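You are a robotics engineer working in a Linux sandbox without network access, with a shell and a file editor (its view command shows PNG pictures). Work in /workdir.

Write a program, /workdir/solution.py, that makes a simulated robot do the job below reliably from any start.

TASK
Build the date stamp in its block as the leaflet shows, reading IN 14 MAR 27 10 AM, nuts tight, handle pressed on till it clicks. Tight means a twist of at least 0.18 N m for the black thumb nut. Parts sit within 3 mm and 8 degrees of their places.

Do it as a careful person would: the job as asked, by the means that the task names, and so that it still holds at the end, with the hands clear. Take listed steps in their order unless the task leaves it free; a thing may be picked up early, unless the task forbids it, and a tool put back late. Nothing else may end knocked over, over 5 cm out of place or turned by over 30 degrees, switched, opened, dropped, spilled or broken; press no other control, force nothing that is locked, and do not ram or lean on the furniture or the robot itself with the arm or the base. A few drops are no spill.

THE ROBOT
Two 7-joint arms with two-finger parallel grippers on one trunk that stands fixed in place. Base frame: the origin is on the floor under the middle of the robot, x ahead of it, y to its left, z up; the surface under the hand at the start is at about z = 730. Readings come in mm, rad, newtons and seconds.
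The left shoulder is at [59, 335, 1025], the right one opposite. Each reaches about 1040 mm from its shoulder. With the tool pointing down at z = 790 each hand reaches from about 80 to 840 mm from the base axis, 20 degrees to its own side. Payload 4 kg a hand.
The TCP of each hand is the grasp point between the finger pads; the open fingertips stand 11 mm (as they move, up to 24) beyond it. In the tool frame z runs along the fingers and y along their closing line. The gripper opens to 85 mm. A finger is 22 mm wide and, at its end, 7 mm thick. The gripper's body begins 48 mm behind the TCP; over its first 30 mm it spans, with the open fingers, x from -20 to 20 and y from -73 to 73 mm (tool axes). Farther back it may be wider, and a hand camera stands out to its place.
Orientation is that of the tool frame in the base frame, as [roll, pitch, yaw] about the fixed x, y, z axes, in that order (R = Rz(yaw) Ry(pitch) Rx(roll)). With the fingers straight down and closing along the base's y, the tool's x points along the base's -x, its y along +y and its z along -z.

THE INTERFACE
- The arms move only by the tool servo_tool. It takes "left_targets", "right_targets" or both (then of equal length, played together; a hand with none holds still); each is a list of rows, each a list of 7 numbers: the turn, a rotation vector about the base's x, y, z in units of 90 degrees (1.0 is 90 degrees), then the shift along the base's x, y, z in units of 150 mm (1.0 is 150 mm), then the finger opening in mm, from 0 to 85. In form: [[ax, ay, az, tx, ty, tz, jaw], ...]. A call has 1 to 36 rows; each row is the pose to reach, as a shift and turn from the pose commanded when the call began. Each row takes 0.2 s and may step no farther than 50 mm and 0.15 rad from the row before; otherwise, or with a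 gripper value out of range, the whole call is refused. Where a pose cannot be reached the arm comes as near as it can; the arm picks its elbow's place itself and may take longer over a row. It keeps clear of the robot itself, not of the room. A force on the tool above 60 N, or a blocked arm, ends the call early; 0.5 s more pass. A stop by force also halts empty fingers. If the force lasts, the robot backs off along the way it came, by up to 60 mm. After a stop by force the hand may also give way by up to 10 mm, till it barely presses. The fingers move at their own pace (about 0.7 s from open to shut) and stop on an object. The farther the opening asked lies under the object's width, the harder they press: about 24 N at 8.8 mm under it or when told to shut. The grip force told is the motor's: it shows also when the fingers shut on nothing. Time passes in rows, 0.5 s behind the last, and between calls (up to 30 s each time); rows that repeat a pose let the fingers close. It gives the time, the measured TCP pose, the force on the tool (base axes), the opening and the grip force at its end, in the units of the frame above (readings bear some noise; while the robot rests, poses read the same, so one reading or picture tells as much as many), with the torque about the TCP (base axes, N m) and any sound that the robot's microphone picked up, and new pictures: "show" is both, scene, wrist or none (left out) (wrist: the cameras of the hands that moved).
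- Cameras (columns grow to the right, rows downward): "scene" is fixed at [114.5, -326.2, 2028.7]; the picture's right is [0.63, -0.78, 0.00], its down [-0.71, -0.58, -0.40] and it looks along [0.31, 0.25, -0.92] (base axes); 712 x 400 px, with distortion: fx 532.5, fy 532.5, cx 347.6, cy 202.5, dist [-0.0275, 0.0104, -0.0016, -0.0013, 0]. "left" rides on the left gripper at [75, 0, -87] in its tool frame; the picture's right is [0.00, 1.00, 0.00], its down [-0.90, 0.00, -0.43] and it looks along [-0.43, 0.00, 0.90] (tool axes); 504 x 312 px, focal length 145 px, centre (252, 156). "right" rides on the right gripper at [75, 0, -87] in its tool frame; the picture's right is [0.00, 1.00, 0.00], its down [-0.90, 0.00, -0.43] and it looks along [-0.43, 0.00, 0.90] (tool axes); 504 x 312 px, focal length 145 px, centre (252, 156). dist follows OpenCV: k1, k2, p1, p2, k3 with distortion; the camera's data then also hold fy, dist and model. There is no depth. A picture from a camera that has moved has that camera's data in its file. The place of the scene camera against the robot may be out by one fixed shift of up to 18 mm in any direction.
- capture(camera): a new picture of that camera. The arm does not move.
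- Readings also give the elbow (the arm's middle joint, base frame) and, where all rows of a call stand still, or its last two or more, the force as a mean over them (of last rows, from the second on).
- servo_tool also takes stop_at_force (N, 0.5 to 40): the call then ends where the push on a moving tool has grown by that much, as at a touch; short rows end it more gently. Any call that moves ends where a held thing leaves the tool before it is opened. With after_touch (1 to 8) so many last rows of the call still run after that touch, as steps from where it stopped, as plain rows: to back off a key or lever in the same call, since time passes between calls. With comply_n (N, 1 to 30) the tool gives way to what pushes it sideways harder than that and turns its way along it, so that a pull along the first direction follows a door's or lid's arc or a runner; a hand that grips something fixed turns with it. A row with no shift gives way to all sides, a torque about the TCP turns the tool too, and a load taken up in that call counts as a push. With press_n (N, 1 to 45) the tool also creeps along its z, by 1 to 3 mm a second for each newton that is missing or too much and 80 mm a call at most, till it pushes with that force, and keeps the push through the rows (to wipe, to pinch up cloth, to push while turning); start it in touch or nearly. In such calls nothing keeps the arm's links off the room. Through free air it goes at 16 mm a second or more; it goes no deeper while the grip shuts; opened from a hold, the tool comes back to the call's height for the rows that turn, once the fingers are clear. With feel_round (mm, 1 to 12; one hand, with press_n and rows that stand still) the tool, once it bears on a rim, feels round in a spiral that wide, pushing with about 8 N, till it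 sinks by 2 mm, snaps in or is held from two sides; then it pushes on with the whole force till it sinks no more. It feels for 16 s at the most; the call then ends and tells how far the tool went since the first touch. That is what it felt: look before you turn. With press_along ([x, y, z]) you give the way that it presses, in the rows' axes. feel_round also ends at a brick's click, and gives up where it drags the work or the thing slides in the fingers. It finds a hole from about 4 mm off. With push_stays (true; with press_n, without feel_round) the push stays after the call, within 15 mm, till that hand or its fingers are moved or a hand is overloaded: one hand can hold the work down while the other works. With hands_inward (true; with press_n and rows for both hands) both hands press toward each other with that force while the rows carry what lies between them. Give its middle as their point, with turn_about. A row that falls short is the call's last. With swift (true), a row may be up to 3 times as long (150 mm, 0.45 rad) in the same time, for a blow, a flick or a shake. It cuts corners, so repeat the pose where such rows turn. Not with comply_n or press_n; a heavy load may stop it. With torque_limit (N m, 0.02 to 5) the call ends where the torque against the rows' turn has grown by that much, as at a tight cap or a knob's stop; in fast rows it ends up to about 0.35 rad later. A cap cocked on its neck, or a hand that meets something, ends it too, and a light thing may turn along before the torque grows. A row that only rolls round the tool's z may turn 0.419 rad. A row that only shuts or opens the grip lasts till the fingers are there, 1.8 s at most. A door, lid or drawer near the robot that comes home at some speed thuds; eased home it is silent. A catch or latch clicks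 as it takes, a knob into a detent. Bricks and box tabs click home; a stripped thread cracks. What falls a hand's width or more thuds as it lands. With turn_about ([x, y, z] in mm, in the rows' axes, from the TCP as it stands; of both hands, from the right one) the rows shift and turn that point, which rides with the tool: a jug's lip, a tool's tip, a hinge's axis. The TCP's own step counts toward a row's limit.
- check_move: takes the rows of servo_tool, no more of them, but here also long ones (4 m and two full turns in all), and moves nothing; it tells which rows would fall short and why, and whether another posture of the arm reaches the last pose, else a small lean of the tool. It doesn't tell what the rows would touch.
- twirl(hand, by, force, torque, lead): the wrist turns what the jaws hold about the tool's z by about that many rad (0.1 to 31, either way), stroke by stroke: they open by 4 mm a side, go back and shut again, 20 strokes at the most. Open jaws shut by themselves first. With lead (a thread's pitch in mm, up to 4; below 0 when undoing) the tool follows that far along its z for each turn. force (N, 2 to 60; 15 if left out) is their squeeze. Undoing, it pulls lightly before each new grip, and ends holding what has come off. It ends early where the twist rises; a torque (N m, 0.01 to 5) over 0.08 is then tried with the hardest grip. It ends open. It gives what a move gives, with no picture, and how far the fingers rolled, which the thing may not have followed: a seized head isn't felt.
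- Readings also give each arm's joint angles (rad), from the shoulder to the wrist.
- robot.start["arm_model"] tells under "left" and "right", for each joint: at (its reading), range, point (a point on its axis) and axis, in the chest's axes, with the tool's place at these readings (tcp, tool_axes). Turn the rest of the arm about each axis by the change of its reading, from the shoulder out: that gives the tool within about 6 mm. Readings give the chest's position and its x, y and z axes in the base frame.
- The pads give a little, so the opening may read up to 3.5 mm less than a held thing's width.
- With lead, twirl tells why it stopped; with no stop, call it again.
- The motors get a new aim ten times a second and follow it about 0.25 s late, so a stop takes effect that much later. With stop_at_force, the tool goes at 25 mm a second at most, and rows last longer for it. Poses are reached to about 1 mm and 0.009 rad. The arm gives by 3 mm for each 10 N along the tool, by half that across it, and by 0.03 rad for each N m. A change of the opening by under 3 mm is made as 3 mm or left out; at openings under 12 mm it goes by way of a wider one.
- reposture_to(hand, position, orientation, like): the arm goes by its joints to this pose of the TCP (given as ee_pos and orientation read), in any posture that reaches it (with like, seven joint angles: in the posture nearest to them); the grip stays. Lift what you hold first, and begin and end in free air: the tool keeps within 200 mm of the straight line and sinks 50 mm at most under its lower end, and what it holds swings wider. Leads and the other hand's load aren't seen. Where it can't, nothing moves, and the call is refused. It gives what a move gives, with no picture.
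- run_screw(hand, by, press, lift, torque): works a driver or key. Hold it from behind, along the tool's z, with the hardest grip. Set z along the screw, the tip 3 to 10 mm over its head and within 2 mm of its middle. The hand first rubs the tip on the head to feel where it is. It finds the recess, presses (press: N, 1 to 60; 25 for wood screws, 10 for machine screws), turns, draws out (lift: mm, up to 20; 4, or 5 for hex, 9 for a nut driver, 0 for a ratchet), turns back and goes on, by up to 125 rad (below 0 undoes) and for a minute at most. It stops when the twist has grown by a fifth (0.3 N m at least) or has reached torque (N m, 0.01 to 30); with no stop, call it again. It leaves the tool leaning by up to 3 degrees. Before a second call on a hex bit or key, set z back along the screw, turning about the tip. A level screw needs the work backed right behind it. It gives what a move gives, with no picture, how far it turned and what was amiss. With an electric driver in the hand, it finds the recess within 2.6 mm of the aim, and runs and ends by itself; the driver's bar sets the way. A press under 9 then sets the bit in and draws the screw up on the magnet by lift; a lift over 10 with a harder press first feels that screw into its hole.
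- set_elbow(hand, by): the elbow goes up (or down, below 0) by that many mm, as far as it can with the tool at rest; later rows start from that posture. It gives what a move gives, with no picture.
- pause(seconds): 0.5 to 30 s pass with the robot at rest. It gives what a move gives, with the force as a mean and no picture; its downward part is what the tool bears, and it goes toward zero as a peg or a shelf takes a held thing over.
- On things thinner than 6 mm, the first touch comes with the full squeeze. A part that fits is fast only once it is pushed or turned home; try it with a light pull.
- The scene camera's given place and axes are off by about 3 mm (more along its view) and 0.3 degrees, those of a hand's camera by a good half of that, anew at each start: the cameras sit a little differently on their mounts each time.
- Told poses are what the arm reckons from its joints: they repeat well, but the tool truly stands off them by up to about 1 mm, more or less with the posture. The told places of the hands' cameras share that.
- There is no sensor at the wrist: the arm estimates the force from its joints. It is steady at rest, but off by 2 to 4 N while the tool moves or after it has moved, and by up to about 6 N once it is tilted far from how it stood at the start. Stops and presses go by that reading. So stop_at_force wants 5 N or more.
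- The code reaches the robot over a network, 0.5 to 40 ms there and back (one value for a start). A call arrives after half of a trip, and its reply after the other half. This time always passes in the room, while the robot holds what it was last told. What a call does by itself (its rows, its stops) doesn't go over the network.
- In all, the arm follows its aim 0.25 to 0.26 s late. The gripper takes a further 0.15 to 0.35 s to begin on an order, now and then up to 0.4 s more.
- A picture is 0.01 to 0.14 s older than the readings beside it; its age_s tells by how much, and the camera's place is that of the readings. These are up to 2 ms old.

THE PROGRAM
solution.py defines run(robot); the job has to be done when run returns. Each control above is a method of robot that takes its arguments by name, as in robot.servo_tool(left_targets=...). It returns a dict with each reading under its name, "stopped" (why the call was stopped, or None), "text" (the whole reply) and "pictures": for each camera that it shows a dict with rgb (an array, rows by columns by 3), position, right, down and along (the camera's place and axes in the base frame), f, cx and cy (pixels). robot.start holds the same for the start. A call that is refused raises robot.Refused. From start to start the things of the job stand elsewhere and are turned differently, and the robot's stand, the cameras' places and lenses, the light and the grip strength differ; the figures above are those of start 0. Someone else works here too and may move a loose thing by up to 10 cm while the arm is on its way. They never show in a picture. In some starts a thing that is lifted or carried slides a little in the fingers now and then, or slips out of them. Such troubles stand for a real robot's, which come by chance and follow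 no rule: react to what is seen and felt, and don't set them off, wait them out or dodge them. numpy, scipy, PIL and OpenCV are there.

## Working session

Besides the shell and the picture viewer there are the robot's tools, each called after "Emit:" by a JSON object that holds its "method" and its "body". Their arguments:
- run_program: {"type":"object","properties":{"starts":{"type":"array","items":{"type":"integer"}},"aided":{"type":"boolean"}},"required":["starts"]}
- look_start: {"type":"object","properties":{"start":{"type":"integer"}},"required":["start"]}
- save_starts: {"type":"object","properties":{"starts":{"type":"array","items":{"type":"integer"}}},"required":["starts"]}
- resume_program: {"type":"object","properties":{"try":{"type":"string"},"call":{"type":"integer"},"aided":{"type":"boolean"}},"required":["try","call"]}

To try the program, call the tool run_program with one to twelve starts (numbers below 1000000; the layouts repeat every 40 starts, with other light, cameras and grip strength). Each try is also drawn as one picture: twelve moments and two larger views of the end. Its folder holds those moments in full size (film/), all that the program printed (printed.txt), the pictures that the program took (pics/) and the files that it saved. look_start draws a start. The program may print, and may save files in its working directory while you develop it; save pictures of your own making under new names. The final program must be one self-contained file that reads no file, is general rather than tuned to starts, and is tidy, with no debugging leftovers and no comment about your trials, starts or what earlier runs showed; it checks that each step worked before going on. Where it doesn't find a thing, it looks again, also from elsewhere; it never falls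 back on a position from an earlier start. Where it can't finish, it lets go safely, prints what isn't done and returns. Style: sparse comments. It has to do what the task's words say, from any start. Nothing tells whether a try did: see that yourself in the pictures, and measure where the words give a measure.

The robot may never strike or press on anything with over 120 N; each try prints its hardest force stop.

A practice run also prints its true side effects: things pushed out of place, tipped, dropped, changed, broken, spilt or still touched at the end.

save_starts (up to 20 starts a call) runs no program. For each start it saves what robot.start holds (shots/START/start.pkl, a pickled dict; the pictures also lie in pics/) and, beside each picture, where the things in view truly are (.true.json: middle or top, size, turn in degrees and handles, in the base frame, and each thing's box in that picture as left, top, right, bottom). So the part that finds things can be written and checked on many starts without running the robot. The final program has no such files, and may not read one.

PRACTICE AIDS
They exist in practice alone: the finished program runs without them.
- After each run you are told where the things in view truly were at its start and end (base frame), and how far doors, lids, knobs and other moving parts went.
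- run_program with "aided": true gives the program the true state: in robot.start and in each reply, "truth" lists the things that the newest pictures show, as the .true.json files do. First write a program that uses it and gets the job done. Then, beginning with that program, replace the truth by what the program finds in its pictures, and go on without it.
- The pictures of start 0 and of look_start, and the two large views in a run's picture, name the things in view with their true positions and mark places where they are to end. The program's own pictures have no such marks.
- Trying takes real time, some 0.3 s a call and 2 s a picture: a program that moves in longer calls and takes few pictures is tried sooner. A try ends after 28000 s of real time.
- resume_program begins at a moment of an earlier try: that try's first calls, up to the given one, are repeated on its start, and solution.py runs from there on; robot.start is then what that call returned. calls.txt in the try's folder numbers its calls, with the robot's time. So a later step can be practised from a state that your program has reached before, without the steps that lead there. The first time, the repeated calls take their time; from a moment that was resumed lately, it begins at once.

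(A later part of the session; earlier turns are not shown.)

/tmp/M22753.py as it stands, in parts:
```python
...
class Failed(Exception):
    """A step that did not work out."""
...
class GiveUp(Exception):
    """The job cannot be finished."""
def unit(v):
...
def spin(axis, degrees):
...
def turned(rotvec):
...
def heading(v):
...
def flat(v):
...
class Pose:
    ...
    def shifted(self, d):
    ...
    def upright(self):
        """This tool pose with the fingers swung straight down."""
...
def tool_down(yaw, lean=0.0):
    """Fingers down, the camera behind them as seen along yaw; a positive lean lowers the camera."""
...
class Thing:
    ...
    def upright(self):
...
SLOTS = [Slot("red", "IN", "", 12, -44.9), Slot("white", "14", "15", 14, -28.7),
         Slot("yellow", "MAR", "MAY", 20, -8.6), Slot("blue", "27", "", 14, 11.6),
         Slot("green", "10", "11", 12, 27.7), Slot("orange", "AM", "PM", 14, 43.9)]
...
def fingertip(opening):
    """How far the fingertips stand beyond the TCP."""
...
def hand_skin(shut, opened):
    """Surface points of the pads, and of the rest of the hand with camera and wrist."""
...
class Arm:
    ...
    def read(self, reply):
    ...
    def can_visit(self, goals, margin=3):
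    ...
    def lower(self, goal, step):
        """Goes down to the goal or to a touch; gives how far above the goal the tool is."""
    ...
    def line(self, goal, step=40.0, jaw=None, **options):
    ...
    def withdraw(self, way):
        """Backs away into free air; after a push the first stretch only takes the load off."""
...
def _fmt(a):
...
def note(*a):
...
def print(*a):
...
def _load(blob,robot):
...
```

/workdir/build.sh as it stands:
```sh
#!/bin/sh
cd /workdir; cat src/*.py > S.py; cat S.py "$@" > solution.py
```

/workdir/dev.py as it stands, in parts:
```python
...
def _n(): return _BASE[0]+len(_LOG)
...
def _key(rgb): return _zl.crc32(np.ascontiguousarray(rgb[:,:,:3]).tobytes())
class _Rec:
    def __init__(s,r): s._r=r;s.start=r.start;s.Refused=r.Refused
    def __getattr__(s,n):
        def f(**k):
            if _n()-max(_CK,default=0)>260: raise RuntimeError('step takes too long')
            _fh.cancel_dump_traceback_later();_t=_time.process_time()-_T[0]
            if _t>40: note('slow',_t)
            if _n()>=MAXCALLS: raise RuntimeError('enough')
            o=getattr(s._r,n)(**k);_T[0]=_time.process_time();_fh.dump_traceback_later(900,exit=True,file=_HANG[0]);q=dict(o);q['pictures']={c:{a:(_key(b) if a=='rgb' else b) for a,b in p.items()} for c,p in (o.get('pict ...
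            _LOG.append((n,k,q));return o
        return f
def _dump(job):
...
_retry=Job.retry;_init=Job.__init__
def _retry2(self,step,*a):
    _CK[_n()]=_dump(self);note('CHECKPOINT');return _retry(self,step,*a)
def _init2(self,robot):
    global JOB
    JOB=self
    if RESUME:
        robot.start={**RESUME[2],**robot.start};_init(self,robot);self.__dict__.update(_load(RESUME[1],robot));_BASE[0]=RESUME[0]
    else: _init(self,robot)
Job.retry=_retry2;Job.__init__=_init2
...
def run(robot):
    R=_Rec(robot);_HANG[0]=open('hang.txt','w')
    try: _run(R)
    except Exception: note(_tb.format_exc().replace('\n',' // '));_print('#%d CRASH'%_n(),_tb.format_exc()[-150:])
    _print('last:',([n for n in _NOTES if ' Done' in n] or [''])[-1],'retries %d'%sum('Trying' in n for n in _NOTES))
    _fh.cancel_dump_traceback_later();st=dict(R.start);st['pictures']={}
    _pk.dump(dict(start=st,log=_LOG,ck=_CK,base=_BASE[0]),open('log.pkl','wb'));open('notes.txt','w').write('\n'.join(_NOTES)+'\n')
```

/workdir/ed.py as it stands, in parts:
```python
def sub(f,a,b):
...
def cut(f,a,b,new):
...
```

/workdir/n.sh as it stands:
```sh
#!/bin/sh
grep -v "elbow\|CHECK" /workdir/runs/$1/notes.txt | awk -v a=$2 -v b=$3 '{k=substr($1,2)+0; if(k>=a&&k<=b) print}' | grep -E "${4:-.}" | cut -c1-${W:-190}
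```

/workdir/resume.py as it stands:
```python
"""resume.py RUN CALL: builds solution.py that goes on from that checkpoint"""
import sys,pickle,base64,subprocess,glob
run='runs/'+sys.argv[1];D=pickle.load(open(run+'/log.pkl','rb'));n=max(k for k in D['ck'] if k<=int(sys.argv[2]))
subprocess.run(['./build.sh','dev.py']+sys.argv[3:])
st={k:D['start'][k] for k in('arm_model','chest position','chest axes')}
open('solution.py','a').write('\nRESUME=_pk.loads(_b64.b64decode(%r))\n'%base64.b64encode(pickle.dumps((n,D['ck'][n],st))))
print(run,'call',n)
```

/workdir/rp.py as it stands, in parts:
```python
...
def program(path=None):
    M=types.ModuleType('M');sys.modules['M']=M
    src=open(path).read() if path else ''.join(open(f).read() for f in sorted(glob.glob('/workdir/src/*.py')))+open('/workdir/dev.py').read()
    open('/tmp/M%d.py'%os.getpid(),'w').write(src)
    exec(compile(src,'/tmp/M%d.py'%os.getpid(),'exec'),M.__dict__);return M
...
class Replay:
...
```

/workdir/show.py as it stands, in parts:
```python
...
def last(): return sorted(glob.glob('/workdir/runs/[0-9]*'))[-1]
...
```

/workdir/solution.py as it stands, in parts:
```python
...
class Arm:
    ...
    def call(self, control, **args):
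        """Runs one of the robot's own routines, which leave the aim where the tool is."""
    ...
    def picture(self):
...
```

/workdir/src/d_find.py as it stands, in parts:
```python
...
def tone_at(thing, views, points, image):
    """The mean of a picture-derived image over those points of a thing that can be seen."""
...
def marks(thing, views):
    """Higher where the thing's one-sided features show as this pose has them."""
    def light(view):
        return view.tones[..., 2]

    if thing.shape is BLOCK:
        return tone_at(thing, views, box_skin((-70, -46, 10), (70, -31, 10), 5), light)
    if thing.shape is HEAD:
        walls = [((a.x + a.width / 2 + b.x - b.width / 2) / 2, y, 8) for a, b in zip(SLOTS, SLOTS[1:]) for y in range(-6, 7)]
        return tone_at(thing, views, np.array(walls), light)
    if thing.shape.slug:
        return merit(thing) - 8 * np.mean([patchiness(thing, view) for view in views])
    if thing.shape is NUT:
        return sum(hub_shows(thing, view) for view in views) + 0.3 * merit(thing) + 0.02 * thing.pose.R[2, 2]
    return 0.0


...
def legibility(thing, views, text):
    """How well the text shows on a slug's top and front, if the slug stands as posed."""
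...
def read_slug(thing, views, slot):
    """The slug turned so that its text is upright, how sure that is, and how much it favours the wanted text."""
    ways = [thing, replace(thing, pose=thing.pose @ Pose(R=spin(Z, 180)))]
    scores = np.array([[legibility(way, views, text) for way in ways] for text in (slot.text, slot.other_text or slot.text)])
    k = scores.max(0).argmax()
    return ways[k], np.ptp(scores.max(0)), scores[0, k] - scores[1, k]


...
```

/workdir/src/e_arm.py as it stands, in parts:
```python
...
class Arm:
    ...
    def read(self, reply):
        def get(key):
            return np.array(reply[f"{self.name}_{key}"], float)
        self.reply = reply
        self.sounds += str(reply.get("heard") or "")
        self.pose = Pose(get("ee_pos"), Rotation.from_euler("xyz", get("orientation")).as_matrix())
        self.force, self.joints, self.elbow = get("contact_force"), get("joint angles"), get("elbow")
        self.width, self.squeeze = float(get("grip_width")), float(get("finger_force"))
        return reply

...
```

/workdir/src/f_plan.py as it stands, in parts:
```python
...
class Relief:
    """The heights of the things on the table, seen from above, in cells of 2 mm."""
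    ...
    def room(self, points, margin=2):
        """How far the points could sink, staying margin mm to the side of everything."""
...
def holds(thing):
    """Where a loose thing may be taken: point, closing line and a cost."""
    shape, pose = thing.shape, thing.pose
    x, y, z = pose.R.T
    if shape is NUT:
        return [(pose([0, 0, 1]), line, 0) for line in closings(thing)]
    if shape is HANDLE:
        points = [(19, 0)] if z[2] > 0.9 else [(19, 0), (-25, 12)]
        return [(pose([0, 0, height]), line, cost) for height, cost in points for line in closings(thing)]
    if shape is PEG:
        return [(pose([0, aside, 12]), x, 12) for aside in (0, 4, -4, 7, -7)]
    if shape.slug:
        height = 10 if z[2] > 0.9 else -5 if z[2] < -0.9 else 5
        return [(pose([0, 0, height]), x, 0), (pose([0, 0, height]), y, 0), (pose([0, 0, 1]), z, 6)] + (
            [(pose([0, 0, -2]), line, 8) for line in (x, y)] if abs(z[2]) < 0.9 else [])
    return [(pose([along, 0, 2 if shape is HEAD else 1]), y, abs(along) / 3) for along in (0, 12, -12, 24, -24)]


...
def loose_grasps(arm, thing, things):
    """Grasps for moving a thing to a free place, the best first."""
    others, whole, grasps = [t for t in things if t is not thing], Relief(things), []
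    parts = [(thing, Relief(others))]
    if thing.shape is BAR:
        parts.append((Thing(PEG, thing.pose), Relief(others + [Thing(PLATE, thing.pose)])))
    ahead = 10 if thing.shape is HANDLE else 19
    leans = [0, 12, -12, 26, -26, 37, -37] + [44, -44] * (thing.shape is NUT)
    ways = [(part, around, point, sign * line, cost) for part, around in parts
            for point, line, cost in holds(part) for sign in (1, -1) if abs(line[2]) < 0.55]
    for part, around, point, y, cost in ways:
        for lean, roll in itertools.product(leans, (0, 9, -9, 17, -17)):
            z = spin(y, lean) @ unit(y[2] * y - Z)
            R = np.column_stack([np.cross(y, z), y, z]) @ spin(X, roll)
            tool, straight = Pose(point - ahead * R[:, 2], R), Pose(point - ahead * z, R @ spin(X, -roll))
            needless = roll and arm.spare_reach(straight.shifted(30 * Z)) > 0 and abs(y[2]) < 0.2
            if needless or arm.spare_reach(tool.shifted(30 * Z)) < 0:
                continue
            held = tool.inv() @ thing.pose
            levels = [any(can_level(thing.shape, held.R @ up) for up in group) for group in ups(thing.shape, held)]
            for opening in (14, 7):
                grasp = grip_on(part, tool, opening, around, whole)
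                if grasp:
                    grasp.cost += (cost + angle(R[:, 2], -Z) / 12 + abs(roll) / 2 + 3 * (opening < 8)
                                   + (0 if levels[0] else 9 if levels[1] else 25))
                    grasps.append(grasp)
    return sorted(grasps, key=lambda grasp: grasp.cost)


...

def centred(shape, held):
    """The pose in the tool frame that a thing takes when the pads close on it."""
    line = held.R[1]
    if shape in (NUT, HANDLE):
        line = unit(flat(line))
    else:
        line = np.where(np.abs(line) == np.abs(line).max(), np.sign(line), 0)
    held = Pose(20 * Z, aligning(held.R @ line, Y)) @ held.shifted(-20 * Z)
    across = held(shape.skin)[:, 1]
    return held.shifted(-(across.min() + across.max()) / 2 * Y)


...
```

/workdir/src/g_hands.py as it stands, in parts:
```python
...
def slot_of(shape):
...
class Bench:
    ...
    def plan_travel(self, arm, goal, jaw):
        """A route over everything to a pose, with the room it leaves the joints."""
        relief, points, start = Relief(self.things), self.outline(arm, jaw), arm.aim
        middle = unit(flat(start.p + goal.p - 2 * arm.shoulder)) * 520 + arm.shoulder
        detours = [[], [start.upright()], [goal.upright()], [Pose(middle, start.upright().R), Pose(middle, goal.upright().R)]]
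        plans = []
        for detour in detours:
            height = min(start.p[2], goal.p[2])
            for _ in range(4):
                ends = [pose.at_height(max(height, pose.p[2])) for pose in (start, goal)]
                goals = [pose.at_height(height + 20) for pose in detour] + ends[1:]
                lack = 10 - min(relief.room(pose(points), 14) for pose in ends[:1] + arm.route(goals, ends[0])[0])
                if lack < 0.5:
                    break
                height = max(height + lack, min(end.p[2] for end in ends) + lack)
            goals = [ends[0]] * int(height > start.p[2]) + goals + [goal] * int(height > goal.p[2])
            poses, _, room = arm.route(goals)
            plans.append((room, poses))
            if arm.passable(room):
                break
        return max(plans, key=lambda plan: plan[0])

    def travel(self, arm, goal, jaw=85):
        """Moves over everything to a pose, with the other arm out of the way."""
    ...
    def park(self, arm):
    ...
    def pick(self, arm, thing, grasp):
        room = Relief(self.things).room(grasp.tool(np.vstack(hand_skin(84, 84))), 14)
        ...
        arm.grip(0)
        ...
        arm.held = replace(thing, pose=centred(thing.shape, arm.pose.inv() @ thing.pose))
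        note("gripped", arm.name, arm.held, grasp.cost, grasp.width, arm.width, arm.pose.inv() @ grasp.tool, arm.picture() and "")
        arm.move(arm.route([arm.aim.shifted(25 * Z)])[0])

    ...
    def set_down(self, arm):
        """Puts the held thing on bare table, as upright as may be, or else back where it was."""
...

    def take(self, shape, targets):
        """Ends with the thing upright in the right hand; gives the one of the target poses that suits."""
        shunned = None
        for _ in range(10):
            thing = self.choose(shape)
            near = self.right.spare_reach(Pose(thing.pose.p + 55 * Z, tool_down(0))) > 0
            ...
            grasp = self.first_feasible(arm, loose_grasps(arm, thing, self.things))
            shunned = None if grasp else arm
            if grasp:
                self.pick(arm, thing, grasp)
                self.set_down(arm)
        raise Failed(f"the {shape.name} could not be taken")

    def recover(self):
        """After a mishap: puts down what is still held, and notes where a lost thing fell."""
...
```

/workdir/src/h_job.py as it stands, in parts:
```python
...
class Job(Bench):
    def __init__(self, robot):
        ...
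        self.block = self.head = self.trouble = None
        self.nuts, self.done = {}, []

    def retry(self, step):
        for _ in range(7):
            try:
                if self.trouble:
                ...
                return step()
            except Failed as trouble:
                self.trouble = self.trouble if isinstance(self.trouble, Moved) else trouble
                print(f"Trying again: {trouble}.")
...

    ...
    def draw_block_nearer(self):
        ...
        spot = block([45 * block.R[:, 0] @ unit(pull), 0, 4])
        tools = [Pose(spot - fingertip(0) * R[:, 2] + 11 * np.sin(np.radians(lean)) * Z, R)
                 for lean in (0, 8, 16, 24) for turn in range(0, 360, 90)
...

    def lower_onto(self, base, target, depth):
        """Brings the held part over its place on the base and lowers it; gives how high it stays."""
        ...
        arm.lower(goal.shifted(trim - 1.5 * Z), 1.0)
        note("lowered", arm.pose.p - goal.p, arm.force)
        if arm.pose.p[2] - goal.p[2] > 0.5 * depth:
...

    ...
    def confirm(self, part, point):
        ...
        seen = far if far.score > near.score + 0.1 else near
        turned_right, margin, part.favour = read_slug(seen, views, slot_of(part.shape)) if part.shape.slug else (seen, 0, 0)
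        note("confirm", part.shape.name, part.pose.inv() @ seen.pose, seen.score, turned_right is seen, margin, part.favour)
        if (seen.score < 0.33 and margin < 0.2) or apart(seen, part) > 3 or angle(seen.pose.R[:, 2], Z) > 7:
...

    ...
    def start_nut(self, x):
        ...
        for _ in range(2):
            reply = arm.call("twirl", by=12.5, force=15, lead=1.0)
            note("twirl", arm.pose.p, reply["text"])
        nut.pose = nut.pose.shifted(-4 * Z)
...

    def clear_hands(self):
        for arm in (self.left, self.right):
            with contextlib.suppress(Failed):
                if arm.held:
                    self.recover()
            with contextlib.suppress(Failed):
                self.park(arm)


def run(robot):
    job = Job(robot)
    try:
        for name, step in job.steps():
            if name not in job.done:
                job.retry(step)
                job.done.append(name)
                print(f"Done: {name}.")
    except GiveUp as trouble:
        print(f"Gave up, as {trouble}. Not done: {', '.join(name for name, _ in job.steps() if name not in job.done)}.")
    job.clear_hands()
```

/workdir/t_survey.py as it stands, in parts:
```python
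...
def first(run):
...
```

```bash
cd /workdir && export OMP_NUM_THREADS=1; cat ed.py; cat > t_b.py <<'E'
from ed import *
sub('src/f_plan.py','''        height = 10 if z[2] > 0.9 else -5 if z[2] < -0.9 else 5
        return [(pose([0, 0, height]), x, 0), (pose([0, 0, height]), y, 0), (pose([0, 0, 1]), z, 6)] + (
            [(pose([0, 0, -2]), line, 8) for line in (x, y)] if abs(z[2]) < 0.9 else [])
''','''        points = [(10, 0)] if z[2] > 0.9 else [(-5, 0)] if z[2] < -0.9 else [(5, 0), (-2, 8), (11, 12), (-8, 16)]
        return [(pose([0, 0, height]), line, cost) for height, cost in points for line in (x, y)] + [(pose([0, 0, 1]), z, 6)]
''')
sub('src/f_plan.py','''def centred(shape, held):''','''def slides(arm, thing, things):
    """Clear ways of sliding a thing to where it can be grasped, the shortest first."""
    others = [t for t in things if t is not thing]
    relief, core = Relief(others), thing.pose(0.8 * thing.shape.skin)
    for length, bearing in itertools.product((15, 30, 50, 80), range(0, 360, 20)):
        way = spin(Z, bearing) @ X
        moved = replace(thing, pose=thing.pose.shifted(length * way))
        if all(relief.room(core + d * way) > 0 for d in range(5, length + 6, 5)):
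            if loose_grasps(arm, moved, others + [moved]):
                yield (length + 5) * way


def centred(shape, held):''')
sub('src/g_hands.py','''    def take(self, shape, targets):''','''    def drag(self, arm, thing, spot, pull, push):
        """Sets the shut fingertips on a spot of a thing and draws them along; tells whether there was a way."""
        relief, hand = Relief([t for t in self.things if t is not thing]), np.vstack(hand_skin(0, 0))
        for lean, turn in itertools.product((0, 8, 16, 24), range(0, 360, 90)):
            R = tool_down(heading(thing.pose.R[:, 0]) + turn, lean)
            tool = Pose(spot - fingertip(0) * R[:, 2] + 11 * np.sin(np.radians(lean)) * Z, R)
            clear = all(relief.room(tool(hand) + share * pull) > 0 for share in np.linspace(0, 1, 9))
            if clear and arm.can_visit([tool.shifted(25 * Z), tool, tool.shifted(pull)], 10):
                self.travel(arm, tool.shifted(25 * Z), 0)
                if arm.lower(tool.shifted(-2 * Z), 1.5) > 6:
                    raise Failed(f"the fingers missed their spot on the {thing.shape.name}")
                arm.line(arm.aim.shifted(pull), step=3.0, press_n=push, press_along=[0, 0, -1])
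                thing.pose = thing.pose.shifted(flat(arm.pose.p - tool.p))
                note("dragged", arm.name, thing, pull)
                arm.withdraw(30 * Z)
                return True
        return False

    def slide_free(self, arm, thing):
        skin = thing.pose(thing.shape.skin)
        top = skin[skin[:, 2] > skin[:, 2].max() - 1].mean(0)
        pulls = itertools.islice(slides(arm, thing, self.things), 6)
        return any(self.drag(arm, thing, top, pull, 7) for pull in pulls)

    def take(self, shape, targets):''')
sub('src/g_hands.py','''            shunned = None if grasp else arm
            if grasp:
                self.pick(arm, thing, grasp)
                self.set_down(arm)
''','''            if grasp:
                self.pick(arm, thing, grasp)
                self.set_down(arm)
            shunned = None if grasp or (shunned and self.slide_free(arm, thing)) else arm
''')
s=open('src/h_job.py').read()
a=s.index('        tools = [Pose(spot - fingertip(0)');b=s.index('    def lower_onto')
s=s[:a]+'''        if not self.drag(arm, self.block, spot, pull + 20 * unit(pull), 18):
            raise GiveUp("the block is out of reach")

'''+s[b:]
open('src/h_job.py','w').write(s)
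E
python t_b.py; cat > x_noholds.py <<'E'

_holds=holds
def holds(thing): return [h for h in _holds(thing) if not thing.shape.slug or h[2]<10]
_f=Job.fit_slug
def _f2(self,slot):
    _f(self,slot)
    if slot.colour=='green': raise GiveUp('enough')
Job.fit_slug=_f2
E
python resume.py 029_start39 298 x_noholds.py; cat > t_a.py <<'E'
from rp import *
import time
R=Replay('029_start39',298);M=R.M
st=M._load(R.D['ck'][298],None)
things=st['things'];
b=[t for t in things if t.shape.colour=='blue'][0]
b.pose=M.Pose([758,-79,738],M.turned(np.radians([-36.5,-105.2,105.2])))
h0=M.holds;M.holds=lambda t:[h for h in h0(t) if h[2]<10]
for an in('right','left'):
    t0=time.time();print(an,[M._fmt(p) for p in M.slides(st[an],b,things)],time.time()-t0)
E
python t_a.py
```

```text
def sub(f,a,b):
    f='/workdir/'+f;s=open(f).read();assert a in s,(f,a);open(f,'w').write(s.replace(a,b))
def cut(f,a,b,new):
    f='/workdir/'+f;s=open(f).read();i=s.index(a);j=s.index(b,i) if b else len(s);open(f,'w').write(s[:i]+new+s[j:])
runs/029_start39 call 298
right ['[20.0 0.0 0.0]', '[18.8 6.8 0.0]', '[35.0 0.0 0.0]', '[32.9 12.0 0.0]', '[55.0 0.0 0.0]', '[51.7 18.8 0.0]', '[85.0 0.0 0.0]', '[79.9 29.1 0.0]'] 0.4790651798248291
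left ['[32.9 12.0 0.0]', '[55.0 0.0 0.0]', '[51.7 18.8 0.0]', '[85.0 0.0 0.0]', '[79.9 29.1 0.0]'] 0.38883161544799805
```

Emit:
{"method": "resume_program", "body": {"try": "029_start39", "call": 298, "aided": true}}

```text
start 39: the program ran to its end; ended at 856 s after 185 calls; force stops 0; side effects: none; picture: runs/030_start39/film.png
truly, at the start (base frame, mm): setting block middle [717.0, -190.0, 740.0], turned -90.0 degrees; stamp head middle [667.0, -366.0, 763.0], turned -106.0 degrees; red type slug middle [707.0, -2.0, 753.0], turned -1.0 degrees; white type slug middle [771.0, -19.0, 753.0], turned -12.0 degrees; yellow type slug middle [615.0, 10.0, 740.0], turned -51.0 degrees; blue type slug middle [758.0, -79.0, 738.0], turned 141.0 degrees; green type slug middle [721.0, -76.0, 738.0], turned 18.0 degrees; orange type slug middle [603.0, 58.0, 737.0], turned -25.0 degrees; clamp bar middle [766.0, -383.0, 756.0], turned -89.0 degrees; black thumb nut middle [605.0, -341.0, 744.0], turned -9.0 degrees; black thumb nut middle [604.0, -429.0, 744.0], turned 148.0 degrees; stamp handle middle [700.0, -504.0, 754.0], turned 174.0 degrees; orange type slug middle [675.0, 40.0, 753.0], turned -90.0 degrees; yellow type slug middle [675.0, 112.0, 753.0], turned -90.0 degrees; stamp board middle [697.0, -423.0, 738.0], turned -86.0 degrees; type case middle [707.0, 40.0, 739.0], turned -90.0 degrees
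truly, at the end (base frame, mm): setting block middle [717.0, -190.0, 740.0], turned -90.0 degrees; stamp head middle [717.0, -190.0, 769.0], turned -90.0 degrees; red type slug middle [717.0, -145.0, 759.0], turned -90.0 degrees; white type slug middle [717.0, -161.0, 759.0], turned -90.0 degrees; yellow type slug middle [718.0, -181.0, 759.0], turned -90.0 degrees; blue type slug middle [718.0, -201.0, 759.0], turned -90.0 degrees; green type slug middle [717.0, -218.0, 759.0], turned -91.0 degrees; orange type slug middle [603.0, 58.0, 737.0], turned -25.0 degrees; clamp bar middle [766.0, -383.0, 756.0], turned -89.0 degrees; black thumb nut middle [605.0, -341.0, 744.0], turned -9.0 degrees; black thumb nut middle [604.0, -429.0, 744.0], turned 148.0 degrees; stamp handle middle [700.0, -498.0, 753.0], turned 99.0 degrees; yellow t-shirt middle [680.0, 444.0, 762.0], its own corners (two of the hem, then the upper outer ends) [[601.0, 440.0, 731.0], [673.0, 449.0, 731.0], [729.0, 346.0, 731.0], [625.0, 521.0, 731.0]], the middle of its top edge [764.0, 422.0, 735.0], 21% lying open; stamp board middle [697.0, -423.0, 738.0], turned -86.0 degrees
#482 Gave up, as enough. Not done: the slug 10, the slug AM, the clamp bar, the left 
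last: #392 Done: the slug 27. retries 1
```

```bash
cd /workdir && W=200 ./n.sh 030_start39 296 600 | head -40
```

```text
#306 examined right blue slug<759.4 -78.6 736.5|-36.6 -105.1 105.1> s0.76L -> blue slug<758.1 -79.0 738.2|-36.4 -105.3 105.3> s0.80L
#316 examined left blue slug<758.1 -79.0 738.2|-36.4 -105.3 105.3> s0.80L -> blue slug<758.2 -78.3 737.5|-39.0 -105.8 106.5> s0.78
#319 dragged left blue slug<793.6 -80.6 737.5|-39.0 -105.8 106.5> s0.78 [35.0 0.0 0.0]
#332 Trying again: the right arm did not arrive (fell short).
#343 examined right blue slug<793.6 -80.6 737.5|-39.0 -105.8 106.5> s0.78 -> blue slug<791.5 -82.0 738.2|-37.3 -104.6 104.6> s0.80L
#351 gripped right blue slug<-3.6 -0.0 22.6|88.0 88.0 54.9> s0.80L 3.40 14.00 14.10 <-0.2 -0.3 -0.9|0.0 0.1 0.1> 
#368 examined right blue slug<470.0 -80.0 745.0|0.0 0.0 45.0> s1.00L -> blue slug<469.9 -79.6 745.0|0.0 -0.0 45.2> s0.83L
#375 gripped right blue slug<-1.8 -0.0 29.2|-180.0 -0.0 0.2> s0.83L 0 16.00 15.90 <0.1 0.7 -0.9|0.2 0.1 0.3> 
#380 hover blue slug <-1.6 0.0 29.4|180.0 0.0 0.2> <-1.8 -0.0 29.2|-180.0 -0.0 0.2> 0.72 <-0.5 -0.3 -0.0|0.0 0.0 0.4> 0.78
#382 lowered [0.3 0.3 0.1] [0.1 0.0 5.5]
#392 confirm blue slug <-0.1 0.6 0.2|0.7 -0.6 -0.7> 0.68 True 0.46 0.00
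#392 head <0.1 0.2 0.0|-0.0 0.0 0.1> 0.75
#392 Done: the slug 27.
#400 examined right green slug<720.3 -75.5 737.4|-19.2 117.2 -117.2> s0.72L -> green slug<720.3 -76.3 738.2|-18.2 117.8 -117.8> s0.72L
#407 gripped right green slug<1.9 0.0 26.7|69.2 69.2 69.3> s0.72L 20.05 12.00 12.00 <-0.0 -0.4 1.5|0.1 -0.1 -0.2> 
#423 examined right green slug<470.0 -80.0 738.0|-90.0 -0.0 -0.0> s1.00L -> green slug<469.9 -80.4 738.3|0.2 127.2 127.2> s0.77L
#431 gripped right green slug<-3.7 0.0 22.8|-87.8 87.8 -55.1> s0.77L 3.34 12.00 12.00 <-0.2 0.3 -0.6|-0.1 -0.2 -0.1> 
#449 examined right green slug<430.0 -80.0 745.0|-0.0 -0.0 -135.0> s1.00L -> green slug<429.3 -79.7 745.0|0.0 0.0 -134.7> s0.83L
#456 gripped right green slug<-3.1 0.0 29.3|180.0 0.0 -0.2> s0.83L 0 16.00 15.90 <-0.2 -0.4 -0.8|0.2 0.1 -0.3> 
#459 hover green slug <-2.9 -0.0 29.4|180.0 -0.0 0.6> <-3.1 0.0 29.3|180.0 0.0 -0.2> 0.77 <-0.5 -0.2 -0.0|0.0 0.0 0.1> 0.75
#463 lowered [0.6 0.6 11.9] [0.7 -0.7 0.7]
#464 felt [0.1 -0.0 -0.1] [2.9 0.5 4.1] the right tool went since the first touch: [0.0, 0.1, -0.2]
#482 confirm green slug <0.2 0.4 0.0|0.6 -1.1 -0.4> 0.67 True 0.32 0.14
#482 head <-0.3 0.6 0.0|0.0 0.0 -0.6> 0.73
#482 Gave up, as enough. Not done: the slug 10, the slug AM, the clamp bar, the left nut, the right nut, tightening the left nut, tightening the right nut, the handle.
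```

```bash
cd /workdir && python cl.py 030_start39 328 334 | cut -c1-330; grep -c "fell short" runs/02[4689]*/notes.txt | grep -v ":0"
```

```text
328 r 13  [747.1 -96.  782.2] F [ 2. -1. -0.] w 85.2   
329 r 1 {'show': 'wrist'} [747.2 -95.9 782.6] F [ 2. -1. -1.] w 85.2   []
330 r 13  [743.9 -97.1 816.5] F [-0. -1.  0.] w 85.2   
331 r 1 {'show': 'wrist'} [744.5 -97.3 817.4] F [ 0. -1. -0.] w 85.2   []
332 r 11  [748.5 -95.9 785.4] F [ 1. -2.  0.] w 85.2   
333 r 1  [747.5 -96.  782.7] F [ 1. -1.  0.] w 85.2   
334 r 1  [742.  -97.3 803.7] F [ 2. -1.  0.] w 85.2   
runs/024_start7/notes.txt:1
```

```bash
cd /workdir && W=170 ./n.sh 029_start38 30 90 | head; echo; W=170 ./n.sh 028_start31 490 560; echo; W=170 ./n.sh 028_start29 515 570; echo;  W=170 ./n.sh 028_start28 70 130
```

```text
#39 missing
#39 Done: a look at the table.
#53 examined right block<663.3 -182.7 740.0|-0.0 -0.0 38.7> s0.54L ->
#73 examined right block<595.7 -176.2 740.0|-0.0 -0.0 40.2> s0.63L -> block<595.6 -176.4 740.0|-0.0 -0.0 40.3> s0.65L
#73 Done: the block.
#87 examined right head<713.1 -420.0 754.9|-0.0 -0.0 -90.0> s0.76L -> head<712.4 -420.0 755.4|0.0 0.0 -90.0> s0.66L

#494 hover orange slug <-1.3 -0.0 30.0|180.0 0.0 -1.6> <-1.9 -0.0 29.8|-180.0 -0.0 -0.2> 0.46 <-1.0 0.1 0.0|0.0 0.0 -0.1> 0.73
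#500 lowered [0.6 0.2 1.3] [1.1 1.8 0.3]
#510 confirm orange slug <0.6 -0.1 1.0|-0.5 -7.0 -2.3> 0.50 True 0.61 0.21
#510 Trying again: the orange slug does not sit in its place.
#524 examined right orange slug<605.0 -132.7 759.0|-0.0 0.0 -166.1> s1.00L -> orange slug<605.5 -132.5 760.1|0.0 0.0 -166.9> s0.63L
#532 gripped right orange slug<-4.0 -0.0 37.0|-0.0 168.2 0.0> s0.63L 8.70 16.00 16.00 <-0.2 0.0 -0.3|0.1 0.2 0.0> 
#548 examined right orange slug<390.0 -80.0 745.0|0.0 0.0 120.0> s1.00L -> orange slug<390.2 -79.4 745.9|-0.0 -0.0 120.8> s0.62L
#555 gripped right orange slug<-2.3 0.0 29.8|180.0 0.0 0.3> s0.62L 0 16.00 16.00 <-0.2 0.1 -0.3|-0.1 -0.2 0.3> 
#558 hover orange slug <-2.0 0.0 29.8|180.0 -0.0 -2.4> <-2.3 0.0 29.8|180.0 0.0 0.3> 0.49 <-0.7 -0.7 0.0|0.0 0.0 0.2> 0.72

#521 gripped right nut<-0.4 0.0 19.2|-0.3 -179.8 0.0> s0.77L 0 25.93 26.10 <-0.4 0.0 -0.5|0.1 0.2 -0.2> 
#527 hover nut <-0.4 -0.0 19.4|-0.3 -179.4 0.0> <-0.4 0.0 19.2|-0.3 -179.8 0.0> 0.54 <2.0 2.1 0.0|-0.0 0.0 0.6> 0.44
#527 Trying again: the stamp is not where it was seen.
#553 examined right block<620.6 -113.9 740.0|-0.0 0.0 -1.9> s0.56L -> block<620.6 -113.9 740.0|-0.0 -0.0 -1.9> s0.57L
#553 head <0.0 0.5 0.0|0.0 -0.0 1.3> 0.54
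#564 examined right nut<390.0 -40.0 736.0|0.0 0.0 120.0> s1.00L -> nut<390.4 -39.9 737.3|0.0 -0.0 140.0> s0.80L

#84 examined right head<390.0 0.0 738.0|0.0 0.0 120.0> s1.00L -> head<390.5 -0.9 739.3|0.0 -0.0 120.1> s0.71L
#91 gripped right head<-0.4 -0.0 21.1|-180.0 -0.0 -0.5> s0.71L 0 34.00 34.10 <-0.3 0.4 -0.6|-0.1 -0.3 -0.1> 
#92 Trying again: the right arm did not arrive (stopped in row 1 (right hand): the held thing left the tool; the commanded pose is now the measured one).
#93 Trying again: the head slipped out of the fingers.
#114 examined right head<390.3 -1.4 739.5|-0.0 0.0 119.9> s0.75L -> head<390.3 -1.5 739.4|0.0 -0.0 119.8> s0.70L
#121 gripped right head<-0.2 0.0 21.7|180.0 0.0 -0.0> s0.70L 0 34.00 34.10 <-0.2 0.1 0.0|-0.3 0.0 0.3> 
#124 hover head <-0.8 0.0 22.4|-180.0 -0.2 -0.1> <-0.2 0.0 21.7|180.0 0.0 -0.0> 0.85 <-0.2 -0.2 -0.0|0.0 0.0 -0.1> 0.79
#127 lowered [0.3 0.7 1.2] [-1.2 0.0 -0.6]
```

```bash
cd /workdir && export OMP_NUM_THREADS=1; cat > t_b.py <<'E'
from ed import *
sub('src/g_hands.py',', arm.picture() and "")',')')
sub('src/h_job.py','''            reply = arm.call("twirl", by=12.5, force=15, lead=1.0)
            note("twirl", arm.pose.p, reply["text"])''','''            arm.call("twirl", by=12.5, force=15, lead=1.0)
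            note("twirl", arm.pose.p, arm.reply["text"])''')
sub('src/h_job.py','self.nuts, self.done = {}, []','self.nuts = {}')
sub('src/h_job.py','for _ in range(7):\n            try:','for _ in range(10):\n            try:')
sub('src/h_job.py','except Failed as trouble:\n                self.trouble','except (Failed, ValueError) as trouble:\n                self.trouble')
cut('src/h_job.py','    def clear_hands','','''    def clear_hands(self):
        for arm in (self.left, self.right):
            with contextlib.suppress(Failed, ValueError):
                if arm.held:
                    self.recover()
            with contextlib.suppress(Failed, ValueError):
                self.park(arm)


def run(robot):
    job = Job(robot)
    steps = dict(job.steps())
    try:
        for name in list(steps):
            job.retry(steps[name])
            del steps[name]
            print(f"Done: {name}.")
    except Exception as trouble:
        print(f"Gave up ({trouble}). Not done: {', '.join(steps)}.")
    job.clear_hands()
''')
sub('dev.py',"_CK[_n()]=_dump(self);note('CHECKPOINT');return _retry(self,step,*a)","""_CK[_n()]=_dump(self);note('CHECKPOINT')
    try: _retry(self,step,*a)
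    except Exception: note(_tb.format_exc().replace('\\n',' // '));raise
    self.done.append(1)
_steps=Job.steps
Job.steps=lambda self: list(_steps(self))[len(self.done):]""")
sub('dev.py',"    JOB=self\n","    JOB=self;self.done=[]\n")
sub('dev.py',"raise RuntimeError('step takes too long')","raise _Stop('step takes too long')")
sub('dev.py',"raise RuntimeError('enough')","raise _Stop('enough')")
sub('dev.py',"class _Rec:","class _Stop(BaseException): pass\nclass _Rec:")
sub('dev.py',"except Exception: note(_tb.format_exc().replace('\\n',' // '));_print","except (Exception,_Stop): note(_tb.format_exc().replace('\\n',' // '));_print")
sub('dev.py',">260",">420")
E
python t_b.py; cat > final.py <<'E'
"""builds the final solution.py: src without the note lines"""
import glob,re,ast,sys
s=''.join(open(f).read() for f in sorted(glob.glob('/workdir/src/*.py')))
s=re.sub(r'(?m)^ *note\(.*\n','',s)
s=re.sub(r'\n{4,}','\n\n\n',s).rstrip()+'\n'
assert 'note(' not in s
t=ast.parse(s)
for f in ast.walk(t):
    if isinstance(f,ast.FunctionDef):
        st={n.id for n in ast.walk(f) if isinstance(n,ast.Name) and isinstance(n.ctx,ast.Store)}|{a.arg for a in f.args.args}
        ld={n.id for n in ast.walk(f) if isinstance(n,ast.Name) and isinstance(n.ctx,ast.Load)}
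        if st-ld-{'_','self'}: print('unused in',f.name,st-ld-{'_','self'})
        if len(re.findall(r'\b'+f.name+r'\b',s))<2 and not f.name.startswith('__'): print('never used',f.name)
for a in set(re.findall(r'self\.(\w+)',s)):
    if len(re.findall(r'\b'+a+r'\b',s))<2: print('attr',a)
for i,l in enumerate(s.split('\n'),1):
    if len(l)>120: print(i,len(l),l.strip()[:70])
open(sys.argv[1] if len(sys.argv)>1 else '/workdir/solution.py','w').write(s);print(s.count('\n'),'lines')
E
python final.py /tmp/f.py; python -m pyflakes /tmp/f.py 2>&1 | head -3
```

```text
never used run
attr squeeze
603 125 walls = [((a.x + a.width / 2 + b.x - b.width / 2) / 2, y, 8) for a, b 
716 125 scores = np.array([[legibility(way, views, text) for way in ways] for 
1017 125 return [(pose([0, 0, height]), line, cost) for height, cost in points 
1189 126 detours = [[], [start.upright()], [goal.upright()], [Pose(middle, star
1611 124 turned_right, margin, part.favour = read_slug(seen, views, slot_of(par
1717 lines
python3.13: No module named pyflakes
```

```bash
cd /workdir && export OMP_NUM_THREADS=1; cat > t_b.py <<'E'
from ed import *
sub('src/e_arm.py','''        self.force, self.joints, self.elbow = get("contact_force"), get("joint angles"), get("elbow")
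        self.width, self.squeeze = float(get("grip_width")), float(get("finger_force"))
''','''        self.joints, self.width = get("joint angles"), float(get("grip_width"))
''')
sub('src/h_job.py','arm.force','arm.reply["right_contact_force"]')
sub('src/d_find.py','''        walls = [((a.x + a.width / 2 + b.x - b.width / 2) / 2, y, 8) for a, b in zip(SLOTS, SLOTS[1:]) for y in range(-6, 7)]
        return tone_at(thing, views, np.array(walls), light)''','''        walls = [(a.x + a.width / 2 + b.x - b.width / 2) / 2 for a, b in zip(SLOTS, SLOTS[1:])]
        return tone_at(thing, views, np.array([(x, y, 8) for x in walls for y in range(-6, 7)]), light)''')
sub('src/d_find.py','''    scores = np.array([[legibility(way, views, text) for way in ways] for text in (slot.text, slot.other_text or slot.text)])''','''    texts = slot.text, slot.other_text or slot.text
    scores = np.array([[legibility(way, views, text) for way in ways] for text in texts])''')
sub('src/f_plan.py','''        return [(pose([0, 0, height]), line, cost) for height, cost in points for line in (x, y)] + [(pose([0, 0, 1]), z, 6)]''','''        lengthwise = (pose([0, 0, 1]), z, 6)
        return [(pose([0, 0, height]), line, cost) for height, cost in points for line in (x, y)] + [lengthwise]''')
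sub('src/g_hands.py','''        detours = [[], [start.upright()], [goal.upright()], [Pose(middle, start.upright().R), Pose(middle, goal.upright().R)]]''','''        first, last = start.upright(), goal.upright()
        detours = [[], [first], [last], [Pose(middle, first.R), Pose(middle, last.R)]]''')
sub('src/h_job.py','''        turned_right, margin, part.favour = read_slug(seen, views, slot_of(part.shape)) if part.shape.slug else (seen, 0, 0)
''','''        turned_right, margin = seen, 0
        if part.shape.slug:
            turned_right, margin, part.favour = read_slug(seen, views, slot_of(part.shape))
''')
E
python t_b.py; python final.py /tmp/f.py; grep -n "#" /tmp/f.py; grep -n "part.favour\|\.favour" src/h_job.py | cut -c1-150
```

```text
never used run
1721 lines
103:# ---------------------------------------------------------------- models of the things
215:# Origins lie in the middle of the main body; z is up in the finished stamp, -y is the label side.
276:# ---------------------------------------------------------------- pictures
278:# Ranges of log(red / green), log(blue / green) and log brightness, all against the table's colour.
435:# ---------------------------------------------------------------- finding things
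671:# Strokes as x y pairs, in tenths of the letter height.
739:# ---------------------------------------------------------------- arms
965:# ---------------------------------------------------------------- grasps and places
1155:# ---------------------------------------------------------------- looking, taking and putting down
1489:# ---------------------------------------------------------------- the job
108:        part = Thing(shape, target, 1.0, True, arm.held.favour)
134:            turned_right, margin, part.favour = read_slug(seen, views, slot_of(part.shape))
135:        note("confirm", part.shape.name, part.pose.inv() @ seen.pose, seen.score, turned_right is seen, margin, part.favour)
138:        if part.favour < -0.03 or (turned_right is not seen and margin > 0.06):
```

```bash
cd /workdir && ./build.sh dev.py && python -c "import ast;ast.parse(open('solution.py').read())"
```

```text
(no output)
```

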